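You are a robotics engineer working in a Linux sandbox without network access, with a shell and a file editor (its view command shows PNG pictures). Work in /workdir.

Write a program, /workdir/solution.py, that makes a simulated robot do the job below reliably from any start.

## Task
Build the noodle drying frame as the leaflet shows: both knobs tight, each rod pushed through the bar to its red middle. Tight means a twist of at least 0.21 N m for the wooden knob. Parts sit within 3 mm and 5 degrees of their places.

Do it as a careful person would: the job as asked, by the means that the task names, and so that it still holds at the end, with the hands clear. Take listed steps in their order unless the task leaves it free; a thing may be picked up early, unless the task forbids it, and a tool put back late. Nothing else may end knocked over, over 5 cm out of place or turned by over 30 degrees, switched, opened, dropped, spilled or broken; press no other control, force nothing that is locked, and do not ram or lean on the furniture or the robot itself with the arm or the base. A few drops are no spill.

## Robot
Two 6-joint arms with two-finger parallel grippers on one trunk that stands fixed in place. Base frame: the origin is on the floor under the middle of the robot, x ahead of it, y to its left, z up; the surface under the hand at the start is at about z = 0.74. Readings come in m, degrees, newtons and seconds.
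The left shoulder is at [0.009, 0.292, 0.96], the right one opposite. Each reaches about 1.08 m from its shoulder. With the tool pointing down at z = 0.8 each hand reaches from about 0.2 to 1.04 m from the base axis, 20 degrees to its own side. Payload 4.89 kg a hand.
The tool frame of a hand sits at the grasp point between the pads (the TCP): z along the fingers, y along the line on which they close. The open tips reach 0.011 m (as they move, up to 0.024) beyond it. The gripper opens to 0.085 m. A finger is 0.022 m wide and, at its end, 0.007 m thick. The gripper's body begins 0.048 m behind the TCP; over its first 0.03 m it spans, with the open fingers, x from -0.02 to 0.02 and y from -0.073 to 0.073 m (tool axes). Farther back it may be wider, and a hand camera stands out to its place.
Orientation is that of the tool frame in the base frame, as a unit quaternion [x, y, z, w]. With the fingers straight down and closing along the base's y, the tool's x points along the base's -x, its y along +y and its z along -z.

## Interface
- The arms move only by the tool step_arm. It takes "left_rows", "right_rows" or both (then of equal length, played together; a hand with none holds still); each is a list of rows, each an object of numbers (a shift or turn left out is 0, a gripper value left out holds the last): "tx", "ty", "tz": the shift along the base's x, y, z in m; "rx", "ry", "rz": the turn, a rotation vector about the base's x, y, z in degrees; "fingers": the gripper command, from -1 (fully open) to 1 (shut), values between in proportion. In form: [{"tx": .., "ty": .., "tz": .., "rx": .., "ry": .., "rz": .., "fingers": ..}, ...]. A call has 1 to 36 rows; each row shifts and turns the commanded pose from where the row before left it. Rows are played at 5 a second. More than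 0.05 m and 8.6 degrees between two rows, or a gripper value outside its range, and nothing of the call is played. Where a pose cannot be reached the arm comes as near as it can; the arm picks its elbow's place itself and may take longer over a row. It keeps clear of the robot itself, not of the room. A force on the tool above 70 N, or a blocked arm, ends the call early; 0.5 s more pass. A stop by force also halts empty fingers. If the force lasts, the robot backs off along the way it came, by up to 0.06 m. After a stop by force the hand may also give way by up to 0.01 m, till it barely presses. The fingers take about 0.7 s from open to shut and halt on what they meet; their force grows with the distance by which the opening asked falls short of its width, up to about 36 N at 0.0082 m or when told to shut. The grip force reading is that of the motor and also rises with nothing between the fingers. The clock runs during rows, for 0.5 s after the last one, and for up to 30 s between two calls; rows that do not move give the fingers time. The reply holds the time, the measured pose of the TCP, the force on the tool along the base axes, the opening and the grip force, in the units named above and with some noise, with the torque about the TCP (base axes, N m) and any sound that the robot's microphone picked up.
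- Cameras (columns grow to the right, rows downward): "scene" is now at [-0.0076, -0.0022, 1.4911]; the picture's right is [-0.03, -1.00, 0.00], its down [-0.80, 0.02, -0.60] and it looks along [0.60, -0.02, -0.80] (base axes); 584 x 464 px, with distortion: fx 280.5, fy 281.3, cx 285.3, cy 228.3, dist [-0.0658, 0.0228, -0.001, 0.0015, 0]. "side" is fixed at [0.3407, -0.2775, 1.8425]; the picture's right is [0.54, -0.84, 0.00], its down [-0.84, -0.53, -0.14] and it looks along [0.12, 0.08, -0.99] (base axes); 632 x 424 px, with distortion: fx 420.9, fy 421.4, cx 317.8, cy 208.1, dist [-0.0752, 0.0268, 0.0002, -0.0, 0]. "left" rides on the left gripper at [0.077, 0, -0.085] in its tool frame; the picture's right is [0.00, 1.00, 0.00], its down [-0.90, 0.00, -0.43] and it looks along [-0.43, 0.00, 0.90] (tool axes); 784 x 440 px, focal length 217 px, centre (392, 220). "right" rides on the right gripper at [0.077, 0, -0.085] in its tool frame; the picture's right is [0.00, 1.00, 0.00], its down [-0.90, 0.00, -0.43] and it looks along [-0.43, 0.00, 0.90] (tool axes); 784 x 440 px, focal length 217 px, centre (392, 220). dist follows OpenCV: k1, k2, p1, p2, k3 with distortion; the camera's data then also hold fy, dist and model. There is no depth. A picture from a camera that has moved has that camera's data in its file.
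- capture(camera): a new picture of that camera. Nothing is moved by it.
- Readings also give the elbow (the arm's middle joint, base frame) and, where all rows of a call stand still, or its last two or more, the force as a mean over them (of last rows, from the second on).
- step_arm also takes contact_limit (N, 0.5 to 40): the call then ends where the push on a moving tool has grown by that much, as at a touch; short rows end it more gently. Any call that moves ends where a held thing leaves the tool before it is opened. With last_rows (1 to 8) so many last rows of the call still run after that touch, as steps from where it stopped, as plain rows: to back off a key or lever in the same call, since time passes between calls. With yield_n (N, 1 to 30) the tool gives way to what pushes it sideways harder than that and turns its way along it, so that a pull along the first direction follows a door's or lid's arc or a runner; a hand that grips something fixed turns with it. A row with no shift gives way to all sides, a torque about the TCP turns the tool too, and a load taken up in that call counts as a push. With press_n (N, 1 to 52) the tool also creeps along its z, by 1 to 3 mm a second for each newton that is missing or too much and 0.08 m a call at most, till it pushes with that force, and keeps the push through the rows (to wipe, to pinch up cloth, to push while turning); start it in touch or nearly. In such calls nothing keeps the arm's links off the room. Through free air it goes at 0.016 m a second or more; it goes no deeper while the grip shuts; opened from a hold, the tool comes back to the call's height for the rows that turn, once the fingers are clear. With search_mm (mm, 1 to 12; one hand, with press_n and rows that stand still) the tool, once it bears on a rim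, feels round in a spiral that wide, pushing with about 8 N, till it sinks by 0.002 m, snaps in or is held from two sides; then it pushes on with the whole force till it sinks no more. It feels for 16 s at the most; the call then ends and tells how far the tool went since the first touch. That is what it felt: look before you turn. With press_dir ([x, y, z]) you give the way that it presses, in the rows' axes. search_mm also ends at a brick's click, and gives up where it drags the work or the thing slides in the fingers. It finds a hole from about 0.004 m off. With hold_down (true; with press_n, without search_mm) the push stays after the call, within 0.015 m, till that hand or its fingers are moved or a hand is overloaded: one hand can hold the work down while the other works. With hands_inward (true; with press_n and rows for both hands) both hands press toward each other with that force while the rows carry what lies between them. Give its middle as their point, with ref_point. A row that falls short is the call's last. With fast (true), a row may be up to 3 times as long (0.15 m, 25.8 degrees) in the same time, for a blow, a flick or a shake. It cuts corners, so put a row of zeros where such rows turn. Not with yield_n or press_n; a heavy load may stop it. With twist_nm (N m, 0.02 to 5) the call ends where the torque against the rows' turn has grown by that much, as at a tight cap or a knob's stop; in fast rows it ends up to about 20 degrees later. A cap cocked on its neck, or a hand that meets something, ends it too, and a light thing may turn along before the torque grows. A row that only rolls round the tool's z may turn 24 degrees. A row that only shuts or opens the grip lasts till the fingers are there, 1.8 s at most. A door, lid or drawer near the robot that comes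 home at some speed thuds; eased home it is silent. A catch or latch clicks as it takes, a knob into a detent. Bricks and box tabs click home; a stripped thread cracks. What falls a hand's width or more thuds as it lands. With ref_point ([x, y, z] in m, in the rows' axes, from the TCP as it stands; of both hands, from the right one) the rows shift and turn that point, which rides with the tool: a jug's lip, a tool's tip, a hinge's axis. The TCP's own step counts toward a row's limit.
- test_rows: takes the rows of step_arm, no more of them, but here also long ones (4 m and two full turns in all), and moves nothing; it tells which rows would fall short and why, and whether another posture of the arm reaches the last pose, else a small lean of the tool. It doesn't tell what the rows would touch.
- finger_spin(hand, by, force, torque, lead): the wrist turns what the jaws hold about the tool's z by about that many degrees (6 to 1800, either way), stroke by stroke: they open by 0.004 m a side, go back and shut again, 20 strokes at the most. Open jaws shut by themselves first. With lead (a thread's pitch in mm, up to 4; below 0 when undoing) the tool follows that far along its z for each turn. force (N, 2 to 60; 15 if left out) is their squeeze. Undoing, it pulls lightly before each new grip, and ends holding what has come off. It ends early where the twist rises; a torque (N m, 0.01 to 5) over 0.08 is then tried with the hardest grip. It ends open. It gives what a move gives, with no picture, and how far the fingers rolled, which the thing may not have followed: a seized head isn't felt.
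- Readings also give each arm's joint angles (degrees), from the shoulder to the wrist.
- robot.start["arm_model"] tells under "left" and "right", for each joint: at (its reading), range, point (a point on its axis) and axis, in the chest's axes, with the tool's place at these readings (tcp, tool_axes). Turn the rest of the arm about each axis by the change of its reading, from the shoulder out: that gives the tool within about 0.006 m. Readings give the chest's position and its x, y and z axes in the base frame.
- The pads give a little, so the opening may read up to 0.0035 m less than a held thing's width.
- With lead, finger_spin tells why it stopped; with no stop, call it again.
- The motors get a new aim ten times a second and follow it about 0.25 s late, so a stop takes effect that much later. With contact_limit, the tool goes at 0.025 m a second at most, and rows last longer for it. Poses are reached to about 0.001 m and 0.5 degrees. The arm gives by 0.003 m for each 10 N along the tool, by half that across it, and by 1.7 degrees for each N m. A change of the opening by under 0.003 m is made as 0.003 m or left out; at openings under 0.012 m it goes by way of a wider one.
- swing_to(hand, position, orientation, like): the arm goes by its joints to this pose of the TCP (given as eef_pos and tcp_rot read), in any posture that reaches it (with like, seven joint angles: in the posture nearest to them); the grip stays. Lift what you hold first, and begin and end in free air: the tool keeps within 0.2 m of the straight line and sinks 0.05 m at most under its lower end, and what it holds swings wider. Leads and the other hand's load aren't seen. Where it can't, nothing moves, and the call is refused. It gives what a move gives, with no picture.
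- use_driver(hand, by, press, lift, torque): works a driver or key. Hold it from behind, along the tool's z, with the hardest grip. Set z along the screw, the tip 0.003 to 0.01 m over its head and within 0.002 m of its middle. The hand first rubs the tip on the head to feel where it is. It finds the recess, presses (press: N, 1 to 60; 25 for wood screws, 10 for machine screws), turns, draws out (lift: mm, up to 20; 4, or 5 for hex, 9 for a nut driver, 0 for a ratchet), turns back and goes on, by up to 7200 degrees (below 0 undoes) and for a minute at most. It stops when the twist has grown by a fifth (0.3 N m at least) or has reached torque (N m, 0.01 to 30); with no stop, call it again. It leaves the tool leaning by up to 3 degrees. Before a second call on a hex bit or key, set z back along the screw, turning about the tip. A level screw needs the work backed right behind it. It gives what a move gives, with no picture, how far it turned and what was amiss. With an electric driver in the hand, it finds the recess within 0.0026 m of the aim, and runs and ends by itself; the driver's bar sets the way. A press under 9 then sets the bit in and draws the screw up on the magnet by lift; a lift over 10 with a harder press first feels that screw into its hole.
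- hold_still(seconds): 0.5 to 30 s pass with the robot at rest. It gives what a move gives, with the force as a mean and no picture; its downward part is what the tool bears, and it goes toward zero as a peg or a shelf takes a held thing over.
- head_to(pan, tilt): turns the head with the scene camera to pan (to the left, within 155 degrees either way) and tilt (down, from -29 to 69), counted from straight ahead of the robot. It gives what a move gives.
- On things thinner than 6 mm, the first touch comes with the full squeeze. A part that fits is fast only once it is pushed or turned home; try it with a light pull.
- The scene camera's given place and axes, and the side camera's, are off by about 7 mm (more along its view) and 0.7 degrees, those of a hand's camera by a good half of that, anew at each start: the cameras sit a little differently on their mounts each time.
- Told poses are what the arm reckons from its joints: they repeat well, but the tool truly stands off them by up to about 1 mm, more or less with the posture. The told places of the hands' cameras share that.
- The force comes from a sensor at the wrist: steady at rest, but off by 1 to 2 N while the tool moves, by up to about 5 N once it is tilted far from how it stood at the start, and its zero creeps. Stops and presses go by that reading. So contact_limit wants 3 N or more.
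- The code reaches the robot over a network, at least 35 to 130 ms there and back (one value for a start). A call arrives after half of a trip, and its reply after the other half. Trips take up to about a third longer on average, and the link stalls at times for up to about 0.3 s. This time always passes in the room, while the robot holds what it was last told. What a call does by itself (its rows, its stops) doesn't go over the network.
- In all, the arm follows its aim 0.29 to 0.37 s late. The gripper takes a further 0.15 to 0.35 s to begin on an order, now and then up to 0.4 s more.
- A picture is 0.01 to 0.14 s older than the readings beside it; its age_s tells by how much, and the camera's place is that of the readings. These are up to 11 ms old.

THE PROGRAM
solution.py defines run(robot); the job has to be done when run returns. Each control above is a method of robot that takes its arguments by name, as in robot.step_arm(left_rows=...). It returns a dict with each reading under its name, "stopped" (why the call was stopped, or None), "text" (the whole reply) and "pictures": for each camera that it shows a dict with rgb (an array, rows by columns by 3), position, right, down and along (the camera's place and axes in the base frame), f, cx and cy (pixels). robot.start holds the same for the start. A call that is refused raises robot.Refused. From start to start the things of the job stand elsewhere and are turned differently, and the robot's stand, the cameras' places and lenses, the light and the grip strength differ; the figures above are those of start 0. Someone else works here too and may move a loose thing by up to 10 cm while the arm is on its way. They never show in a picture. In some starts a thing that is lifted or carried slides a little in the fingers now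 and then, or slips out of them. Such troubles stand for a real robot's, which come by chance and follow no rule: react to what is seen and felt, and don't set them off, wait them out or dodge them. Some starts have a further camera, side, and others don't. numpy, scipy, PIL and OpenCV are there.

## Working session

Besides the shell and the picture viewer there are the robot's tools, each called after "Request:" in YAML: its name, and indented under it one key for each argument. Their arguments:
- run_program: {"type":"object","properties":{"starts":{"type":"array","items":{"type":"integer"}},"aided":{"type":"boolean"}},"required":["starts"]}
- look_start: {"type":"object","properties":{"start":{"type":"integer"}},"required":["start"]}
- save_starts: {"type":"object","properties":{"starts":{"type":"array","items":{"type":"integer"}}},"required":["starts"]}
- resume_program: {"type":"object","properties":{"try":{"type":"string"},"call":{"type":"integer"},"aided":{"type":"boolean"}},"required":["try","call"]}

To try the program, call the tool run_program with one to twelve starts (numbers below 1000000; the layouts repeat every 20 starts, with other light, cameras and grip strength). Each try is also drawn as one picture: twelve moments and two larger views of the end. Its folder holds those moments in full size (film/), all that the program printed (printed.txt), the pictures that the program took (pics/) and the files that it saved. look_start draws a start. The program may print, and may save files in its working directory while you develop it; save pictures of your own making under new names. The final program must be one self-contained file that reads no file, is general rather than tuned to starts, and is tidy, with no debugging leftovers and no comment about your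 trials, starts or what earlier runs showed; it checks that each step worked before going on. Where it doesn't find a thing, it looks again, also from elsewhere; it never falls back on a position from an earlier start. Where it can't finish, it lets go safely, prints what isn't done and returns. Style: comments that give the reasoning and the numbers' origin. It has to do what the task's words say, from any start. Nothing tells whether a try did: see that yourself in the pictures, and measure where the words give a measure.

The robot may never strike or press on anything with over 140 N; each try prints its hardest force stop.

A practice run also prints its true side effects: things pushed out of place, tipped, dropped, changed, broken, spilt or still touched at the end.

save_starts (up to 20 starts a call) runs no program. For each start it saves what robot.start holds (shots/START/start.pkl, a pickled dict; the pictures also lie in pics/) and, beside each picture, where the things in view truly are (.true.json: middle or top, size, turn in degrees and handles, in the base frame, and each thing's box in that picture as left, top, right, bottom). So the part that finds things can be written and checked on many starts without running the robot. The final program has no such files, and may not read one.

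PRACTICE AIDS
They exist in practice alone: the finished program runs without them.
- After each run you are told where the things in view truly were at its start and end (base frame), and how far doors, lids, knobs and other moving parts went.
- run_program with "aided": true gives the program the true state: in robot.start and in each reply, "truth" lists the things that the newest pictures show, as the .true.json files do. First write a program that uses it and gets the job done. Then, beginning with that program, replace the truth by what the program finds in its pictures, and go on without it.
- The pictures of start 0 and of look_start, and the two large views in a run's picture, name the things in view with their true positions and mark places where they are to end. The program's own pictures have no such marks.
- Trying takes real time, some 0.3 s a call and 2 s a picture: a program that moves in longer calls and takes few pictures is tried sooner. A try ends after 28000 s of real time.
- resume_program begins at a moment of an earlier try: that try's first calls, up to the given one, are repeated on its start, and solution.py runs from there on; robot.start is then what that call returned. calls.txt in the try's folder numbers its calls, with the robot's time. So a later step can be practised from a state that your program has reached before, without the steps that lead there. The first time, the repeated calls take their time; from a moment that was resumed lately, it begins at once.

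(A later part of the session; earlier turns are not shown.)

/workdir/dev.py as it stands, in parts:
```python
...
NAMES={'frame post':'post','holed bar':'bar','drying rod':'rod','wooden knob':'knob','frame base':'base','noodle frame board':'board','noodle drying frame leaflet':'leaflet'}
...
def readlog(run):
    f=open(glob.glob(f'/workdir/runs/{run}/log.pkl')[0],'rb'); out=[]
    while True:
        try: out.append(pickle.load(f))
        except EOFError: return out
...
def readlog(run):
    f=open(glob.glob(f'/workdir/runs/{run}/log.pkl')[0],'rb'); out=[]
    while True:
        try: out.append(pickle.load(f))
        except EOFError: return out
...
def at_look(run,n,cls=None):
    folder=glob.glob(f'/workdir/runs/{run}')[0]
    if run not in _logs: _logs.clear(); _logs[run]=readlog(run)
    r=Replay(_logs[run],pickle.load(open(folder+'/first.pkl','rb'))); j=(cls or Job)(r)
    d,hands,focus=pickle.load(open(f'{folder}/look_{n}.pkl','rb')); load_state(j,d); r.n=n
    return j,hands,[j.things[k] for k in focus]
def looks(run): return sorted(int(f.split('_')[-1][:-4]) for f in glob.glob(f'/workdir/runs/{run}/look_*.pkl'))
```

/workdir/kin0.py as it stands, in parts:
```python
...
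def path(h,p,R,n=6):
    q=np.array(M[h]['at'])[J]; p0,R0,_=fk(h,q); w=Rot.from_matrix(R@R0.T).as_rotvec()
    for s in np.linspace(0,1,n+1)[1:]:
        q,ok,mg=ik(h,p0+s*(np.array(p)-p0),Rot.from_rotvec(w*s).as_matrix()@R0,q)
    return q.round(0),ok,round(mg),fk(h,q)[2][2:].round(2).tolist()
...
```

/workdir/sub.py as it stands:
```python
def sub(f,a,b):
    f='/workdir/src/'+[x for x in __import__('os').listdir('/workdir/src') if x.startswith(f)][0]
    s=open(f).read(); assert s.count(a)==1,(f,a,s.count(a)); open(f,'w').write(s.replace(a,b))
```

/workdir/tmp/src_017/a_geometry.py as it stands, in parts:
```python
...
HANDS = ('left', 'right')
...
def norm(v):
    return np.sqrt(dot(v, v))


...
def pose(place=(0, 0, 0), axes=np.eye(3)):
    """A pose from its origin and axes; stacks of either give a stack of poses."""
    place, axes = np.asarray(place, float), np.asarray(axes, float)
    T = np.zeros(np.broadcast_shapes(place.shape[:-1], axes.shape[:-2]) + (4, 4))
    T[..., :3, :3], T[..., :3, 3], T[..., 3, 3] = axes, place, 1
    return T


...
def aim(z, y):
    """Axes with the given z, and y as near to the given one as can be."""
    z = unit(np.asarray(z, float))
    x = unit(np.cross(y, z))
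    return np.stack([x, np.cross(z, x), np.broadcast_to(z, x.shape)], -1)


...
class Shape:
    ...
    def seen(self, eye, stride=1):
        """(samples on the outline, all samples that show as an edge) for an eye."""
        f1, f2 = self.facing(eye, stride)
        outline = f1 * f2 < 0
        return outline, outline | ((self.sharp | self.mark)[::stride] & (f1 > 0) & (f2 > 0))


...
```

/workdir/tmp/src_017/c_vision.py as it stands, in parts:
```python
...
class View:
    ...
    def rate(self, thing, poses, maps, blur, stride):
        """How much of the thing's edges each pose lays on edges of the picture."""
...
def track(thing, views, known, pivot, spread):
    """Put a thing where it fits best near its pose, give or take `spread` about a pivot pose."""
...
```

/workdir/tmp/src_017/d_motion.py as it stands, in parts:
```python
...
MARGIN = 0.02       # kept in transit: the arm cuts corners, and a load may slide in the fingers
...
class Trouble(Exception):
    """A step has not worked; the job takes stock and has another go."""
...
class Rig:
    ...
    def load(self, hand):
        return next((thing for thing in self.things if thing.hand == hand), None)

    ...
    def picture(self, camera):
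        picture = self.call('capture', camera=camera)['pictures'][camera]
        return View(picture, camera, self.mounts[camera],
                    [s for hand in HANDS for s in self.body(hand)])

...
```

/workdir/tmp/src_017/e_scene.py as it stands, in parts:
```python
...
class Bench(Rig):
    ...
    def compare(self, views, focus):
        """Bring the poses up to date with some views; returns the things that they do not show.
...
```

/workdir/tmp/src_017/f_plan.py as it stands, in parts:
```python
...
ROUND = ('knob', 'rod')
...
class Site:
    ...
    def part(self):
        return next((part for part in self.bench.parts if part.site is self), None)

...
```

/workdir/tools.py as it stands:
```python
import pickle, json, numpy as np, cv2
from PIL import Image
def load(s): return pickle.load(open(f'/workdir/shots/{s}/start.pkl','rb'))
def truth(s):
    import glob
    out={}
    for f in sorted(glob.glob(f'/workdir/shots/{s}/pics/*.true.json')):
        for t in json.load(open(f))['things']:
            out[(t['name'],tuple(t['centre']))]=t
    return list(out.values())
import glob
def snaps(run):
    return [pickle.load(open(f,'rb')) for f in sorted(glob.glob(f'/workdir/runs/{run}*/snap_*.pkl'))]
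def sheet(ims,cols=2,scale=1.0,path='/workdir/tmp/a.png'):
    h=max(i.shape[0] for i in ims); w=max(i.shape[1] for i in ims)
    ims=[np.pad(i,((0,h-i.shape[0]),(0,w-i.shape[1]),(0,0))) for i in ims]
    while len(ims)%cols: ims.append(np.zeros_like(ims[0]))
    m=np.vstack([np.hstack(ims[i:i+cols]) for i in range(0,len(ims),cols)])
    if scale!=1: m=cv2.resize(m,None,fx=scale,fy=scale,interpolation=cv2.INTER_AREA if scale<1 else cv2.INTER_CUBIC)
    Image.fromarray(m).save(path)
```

View /workdir/tmp/a.png

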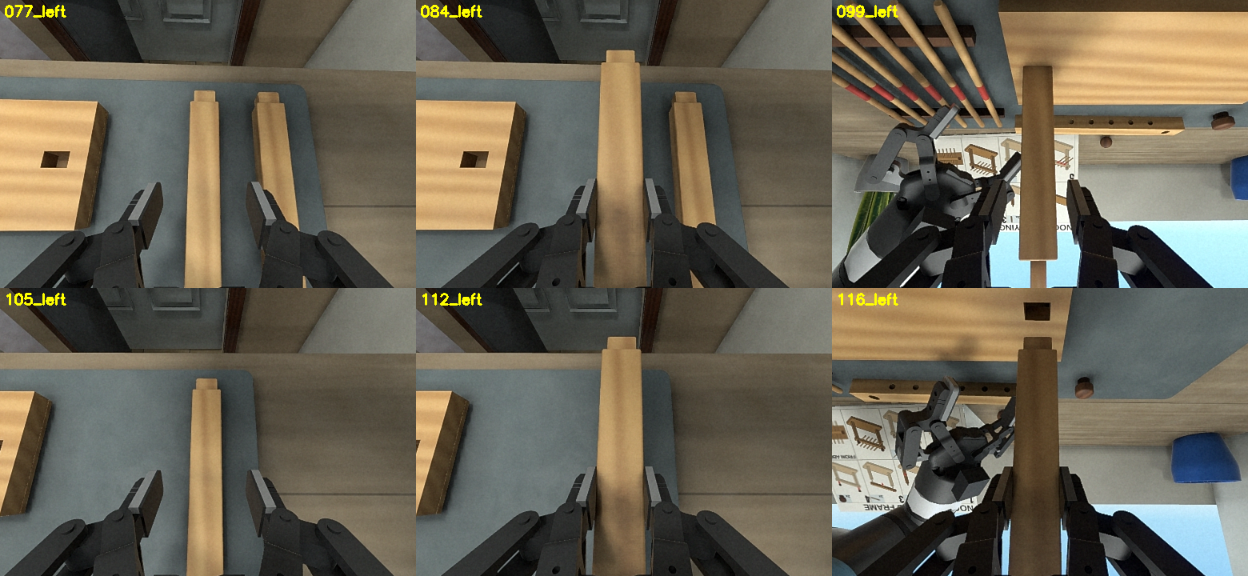

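```bash
cd /workdir; ls runs/017_start337/pics | grep png | sed -n 65,100p | tr '\n' ' '; cat > tmp/v.py <<'EOF'
import cv2,numpy as np,sys
ims=[]
for n in sys.argv[1:]:
    im=cv2.imread(f'/workdir/runs/017_start337/pics/{n}.png'); im=im[0:200,292:492] if 'left' in n else im[110:310,292:492]
    im=cv2.resize(im,None,fx=1.5,fy=1.5,interpolation=cv2.INTER_CUBIC); cv2.putText(im,n,(5,20),0,.6,(0,255,255),2); ims.append(im)
cv2.imwrite('/workdir/tmp/a.png',np.vstack([np.hstack(ims[0::2]),np.hstack(ims[1::2])]))
EOF
python3 tmp/v.py 119_left 120_right 122_left 123_right 126_left 127_right 138_left 139_right; python3 - <<'EOF'
import json,glob
for f in sorted(glob.glob('/workdir/runs/017_start337/pics/*_left.json')):
    n=int(f.split('/')[-1][:3])
    if 116<=n<=200: print(n,[round(x,4) for x in json.load(open(f))['position']],end='; ')
EOF
```

```text
151_left.png 152_right.png 155_left.png 156_right.png 162_left.png 163_right.png 166_left.png 167_right.png 169_left.png 170_right.png 173_left.png 174_right.png 180_left.png 187_left.png 190_left.png 191_right.png 194_left.png 195_right.png 197_left.png 198_right.png 201_left.png 202_right.png 207_right.png 209_right.png 213_left.png 216_left.png 218_left.png 220_left.png 224_left.png 226_left.png 228_left.png 231_left.png 238_left.png 241_left.png 242_right.png 245_left.png 116 [0.3725, 0.1886, 0.9448]; 119 [0.372, 0.1885, 0.9186]; 122 [0.3711, 0.1882, 0.9194]; 126 [0.3712, 0.189, 0.9099]; 129 [0.3713, 0.1888, 0.9202]; 132 [0.3693, 0.1876, 0.9194]; 135 [0.3708, 0.1879, 0.9192]; 138 [0.3717, 0.1878, 0.9101]; 141 [0.3707, 0.1865, 0.9189]; 144 [0.37, 0.1892, 0.9182]; 148 [0.3694, 0.1893, 0.9091]; 151 [0.3698, 0.1892, 0.9177]; 155 [0.3697, 0.1892, 0.9177]; 162 [0.3714, 0.1872, 0.9429]; 166 [0.3731, 0.1894, 0.9176]; 169 [0.3732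, 0.1891, 0.892]; 173 [0.3342, 0.1894, 0.9241]; 180 [0.6661, 0.1085, 0.9243]; 187 [0.6652, 0.1081, 0.9242]; 190 [0.5027, 0.1257, 1.1509]; 194 [0.5036, 0.1252, 1.1265]; 197 [0.5041, 0.1251, 1.0856]; 
```

View /workdir/tmp/a.png

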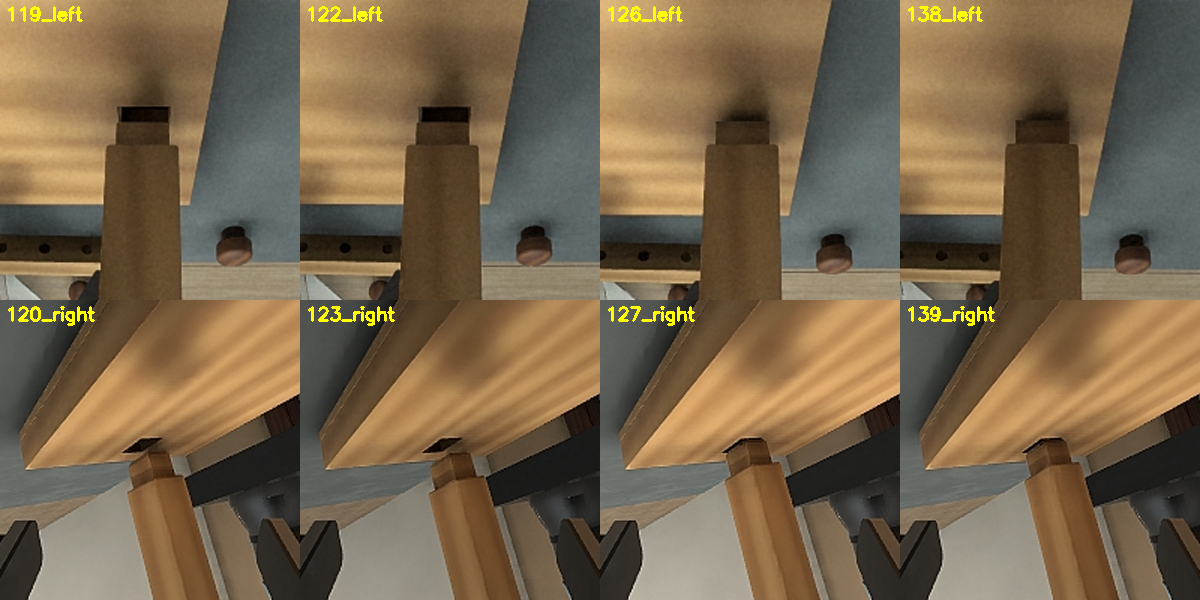

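```bash
cd /workdir; cat > tmp/dist.py <<'EOF'
exec(open('/workdir/dev.py').read())
import os
for folder in sorted(glob.glob('/workdir/runs/0*')):
    if not os.path.exists(folder+'/log.pkl'): continue
    run=folder.split('/')[-1]; L=readlog(run)
    if L[0][2].get('t',1)>0 or 'truth' not in L[0][2]: continue
    first=[x for x in L[0][2]['truth']]; seen=set()
    for name,k,r in L[1:]:
        if any(0.02<r.get(h+'_gripper_width',1)<0.04 and r[h+'_grip_force']>10 for h in HANDS): break     # up to the first grip
        if not r.get('pictures'): continue
        for x in r['truth']:
            old=[o for o in first if o['name']==x['name']]
            if not old or NAMES[x['name']] in('leaflet','board'): continue
            if min(norm(np.array(o['centre'])-x['centre']) for o in old)>.006 and tuple(x['centre']) not in seen:
                seen.add(tuple(x['centre'])); still=[tuple(u['centre']) for u in r['truth']]
                o=min([o for o in old if tuple(o['centre']) not in still] or old,key=lambda o:norm(np.array(o['centre'])-x['centre']))
                print(run,r['n'],NAMES[x['name']],((np.array(x['centre'])-o['centre'])*1e3).round(),'yaw',o['yaw'],'->',x['yaw'],flush=True)
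EOF
python3 tmp/dist.py
```

```text
010_start111 25 post [ -9. -59.   0.] yaw -90.0 -> -95.0
010_start111 28 post [-12. -73.   0.] yaw -90.0 -> -97.0
018_start337 48 post [ 52. -24.   0.] yaw -90.0 -> -90.0
```

```bash
cd /workdir; cat > tmp/slide_eval.py <<'EOF'
exec(open('/workdir/dev.py').read())
import os
mode=sys.argv[1]; rng=np.random.default_rng(0); res={}
for run in sys.argv[2:]:
    for n in looks(run):
        j,hands,focus=at_look(run,n)
        if not focus or focus[0].site or focus[0].kind=='knob': continue
        t=focus[0]; key=(t.kind,'held' if t.hand else 'lies',len(hands))
        if mode=='shift' and len(hands)>1: continue
        try: V=[j.picture(h) for h in hands]
        except KeyError: continue
        c=[x for x in j.robot.truth if NAMES[x['name']]==t.kind]
        if not c: continue
        x=np.array(min(c,key=lambda x:norm(np.array(x['centre'])-t.pose[:3,3]))['centre'])
        if norm(x-t.pose[:3,3])>.012: continue
        s=0
        if mode=='shift':
            s=rng.choice([-1,1])*rng.uniform(.015,.1); D=pose(s*Z); t.pose=t.pose@D
            if t.hand: t.in_hand=t.in_hand@D; t.gripped=t.gripped@D
        j.compare(V,focus); e=(t.pose[:3,3]-x)@t.pose[:3,2]
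        bad=abs(e)>.005; noticed=t.match<.6 and not t.hand
        res.setdefault(key,[]).append(bad and not noticed)
        if bad and not noticed and os.environ.get('V'): print(run,n,key,'shift %.0f err %.0f m%.2f n%d'%(s*1e3,e*1e3,t.match,t.shown),flush=True)
print(mode,{k:f'{sum(v)}/{len(v)}' for k,v in res.items()})
EOF
echo before; time python3 tmp/slide_eval.py shift 011_start124 011_start133 011_start138
cat > tmp/ed.py <<'EOF'
from sub import sub
sub('c', '''def track(thing, views, known, pivot, spread):
    """Put a thing where it fits best near its pose, give or take `spread` about a pivot pose."""
''', '''def track(thing, views, known, pivot, spread, slide=0.0):
    """Put a thing where it fits best near its pose, give or take `spread` about a pivot pose.

    It may also have gone by up to `slide` along its length, which only its ends and marks show.
    """
''')
sub('c', """                       (4, 3, 2, 1.5, 1.2))[0]
""", """                       (4, 3, 2, 1.5, 1.2))[0]
    if slide:
        shifts = np.arange(-slide, slide, 0.001)
        poses = thing.pose @ pose(shifts[:, None] * Z)
        marks = sum(view.rate(thing, poses, m, 1.5, 1) for view, m in zip(views, maps))
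        # Each centimetre costs one sample, so that it stays put where nothing tells.
        thing.pose = poses[np.argmax(marks - np.abs(shifts) / 0.01)]
""")
sub('e', """CLEARLY = 10        # edge samples by which a far-off fit has to beat the expected one
""", """CLEARLY = 10        # edge samples by which a far-off fit has to beat the expected one
MOVED = 0.11        # the task's 10 cm by which someone may move a loose thing, and a little more
""")
sub('e', """            track(rival, views, others, frame, np.array(jump))
""", """            track(rival, views, others, frame, np.array(jump),
                  0 if thing.site or thing.kind == 'knob' else MOVED)
""")
sub('g', """        if part.kind in ROUND:
            part.pose = pose(part.pose[:3, 3], aim(part.pose[:3, 2], was[:3, 1]))
""", """        if norm((part.pose - was)[:3, 3]) > MARGIN:         # the grip has to be planned anew
            raise Trouble(f'the {part.kind} has been moved')
        if part.kind in ROUND:
            part.pose = pose(part.pose[:3, 3], aim(part.pose[:3, 2], was[:3, 1]))
""")
EOF
PYTHONPATH=/workdir python3 tmp/ed.py; echo after; V=1 python3 tmp/slide_eval.py shift 011_start124 011_start133 011_start138
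```

```text
before
shift {('post', 'lies', 1): '4/8', ('post', 'held', 1): '8/8', ('bar', 'lies', 1): '2/3', ('bar', 'held', 1): '3/3', ('rod', 'lies', 1): '14/18', ('rod', 'held', 1): '18/18'}
after
011_start124 31 ('post', 'held', 1) shift 18 err 6 m0.82 n89
011_start124 33 ('post', 'held', 1) shift -84 err -81 m0.33 n140
011_start124 38 ('post', 'lies', 1) shift -93 err -6 m0.80 n133
011_start124 54 ('post', 'held', 1) shift 61 err 63 m0.35 n48
011_start124 81 ('post', 'held', 1) shift 15 err 5 m0.93 n88
011_start124 106 ('bar', 'held', 1) shift 77 err 77 m0.66 n89
011_start124 217 ('rod', 'held', 1) shift -61 err -60 m0.61 n97
011_start124 249 ('rod', 'held', 1) shift -17 err -16 m0.64 n90
011_start124 283 ('rod', 'held', 1) shift -70 err -71 m0.55 n75
011_start124 315 ('rod', 'held', 1) shift 100 err 101 m0.54 n67
011_start124 347 ('rod', 'held', 1) shift 70 err 72 m0.56 n76
011_start124 379 ('rod', 'held', 1) shift 26 err 28 m0.66 n92
011_start133 61 ('post', 'held', 1) shift -94 err -93 m0.50 n109
011_start133 80 ('bar', 'lies', 1) shift 64 err 5 m1.00 n148
011_start133 86 ('bar', 'held', 1) shift -42 err -42 m1.00 n70
011_start133 197 ('rod', 'held', 1) shift 48 err 50 m0.65 n96
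011_start133 229 ('rod', 'held', 1) shift 68 err 68 m0.44 n80
011_start133 264 ('rod', 'held', 1) shift -82 err -81 m0.68 n99
011_start133 296 ('rod', 'held', 1) shift -20 err -21 m0.63 n96
011_start133 334 ('rod', 'held', 1) shift -53 err -52 m0.71 n69
011_start133 366 ('rod', 'held', 1) shift 19 err 20 m0.53 n93
011_start138 31 ('post', 'held', 1) shift -23 err -6 m0.91 n86
011_start138 55 ('post', 'held', 1) shift 72 err 71 m0.54 n50
011_start138 79 ('bar', 'held', 1) shift -46 err -46 m1.00 n61
011_start138 259 ('rod', 'held', 1) shift -94 err -94 m0.69 n104
011_start138 291 ('rod', 'held', 1) shift -57 err -58 m0.62 n85
011_start138 323 ('rod', 'held', 1) shift -100 err -100 m0.71 n80
011_start138 358 ('rod', 'held', 1) shift 79 err 78 m0.61 n74
011_start138 390 ('rod', 'held', 1) shift -82 err -82 m0.58 n73
011_start138 422 ('rod', 'held', 1) shift -75 err -75 m0.65 n99
shift {('post', 'lies', 1): '1/8', ('post', 'held', 1): '7/8', ('bar', 'lies', 1): '1/3', ('bar', 'held', 1): '3/3', ('rod', 'lies', 1): '0/18', ('rod', 'held', 1): '18/18'}
real	0m18.180s
user	0m30.709s
sys	0m0.590s
```

```bash
cd /workdir && cmp solution.py tmp/final_017.py && echo same && wc -l solution.py src/* && diff -r src tmp/src_017; cat tmp/slide_eval.py
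```

```text
same
  1991 solution.py
   315 src/a_geometry.py
   153 src/b_body.py
   376 src/c_vision.py
   245 src/d_motion.py
   240 src/e_scene.py
   240 src/f_plan.py
   435 src/g_job.py
  3995 total
diff -r src/c_vision.py tmp/src_017/c_vision.py
347,351c347,348
< def track(thing, views, known, pivot, spread, slide=0.0):
<     """Put a thing where it fits best near its pose, give or take `spread` about a pivot pose.
< 
<     It may also have gone by up to `slide` along its length, which only its ends and marks show.
<     """
---
> def track(thing, views, known, pivot, spread):
>     """Put a thing where it fits best near its pose, give or take `spread` about a pivot pose."""
361,366d357
<     if slide:
<         shifts = np.arange(-slide, slide, 0.001)
<         poses = thing.pose @ pose(shifts[:, None] * Z)
<         marks = sum(view.rate(thing, poses, m, 1.5, 1) for view, m in zip(views, maps))
<         # Each centimetre costs one sample, so that it stays put where nothing tells.
<         thing.pose = poses[np.argmax(marks - np.abs(shifts) / 0.01)]
diff -r src/e_scene.py tmp/src_017/e_scene.py
16d15
< MOVED = 0.11        # the task's 10 cm by which someone may move a loose thing, and a little more
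208,209c207
<             track(rival, views, others, frame, np.array(jump),
<                   0 if thing.site or thing.kind == 'knob' else MOVED)
---
>             track(rival, views, others, frame, np.array(jump))
diff -r src/g_job.py tmp/src_017/g_job.py
172,173d171
<         if norm((part.pose - was)[:3, 3]) > MARGIN:         # the grip has to be planned anew
<             raise Trouble(f'the {part.kind} has been moved')
exec(open('/workdir/dev.py').read())
import os
mode=sys.argv[1]; rng=np.random.default_rng(0); res={}
for run in sys.argv[2:]:
    for n in looks(run):
        j,hands,focus=at_look(run,n)
        if not focus or focus[0].site or focus[0].kind=='knob': continue
        t=focus[0]; key=(t.kind,'held' if t.hand else 'lies',len(hands))
        if mode=='shift' and len(hands)>1: continue
        try: V=[j.picture(h) for h in hands]
        except KeyError: continue
        c=[x for x in j.robot.truth if NAMES[x['name']]==t.kind]
        if not c: continue
        x=np.array(min(c,key=lambda x:norm(np.array(x['centre'])-t.pose[:3,3]))['centre'])
        if norm(x-t.pose[:3,3])>.012: continue
        s=0
        if mode=='shift':
            s=rng.choice([-1,1])*rng.uniform(.015,.1); D=pose(s*Z); t.pose=t.pose@D
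            if t.hand: t.in_hand=t.in_hand@D; t.gripped=t.gripped@D
        j.compare(V,focus); e=(t.pose[:3,3]-x)@t.pose[:3,2]
        bad=abs(e)>.005; noticed=t.match<.6 and not t.hand
        res.setdefault(key,[]).append(bad and not noticed)
        if bad and not noticed and os.environ.get('V'): print(run,n,key,'shift %.0f err %.0f m%.2f n%d'%(s*1e3,e*1e3,t.match,t.shown),flush=True)
print(mode,{k:f'{sum(v)}/{len(v)}' for k,v in res.items()})
```

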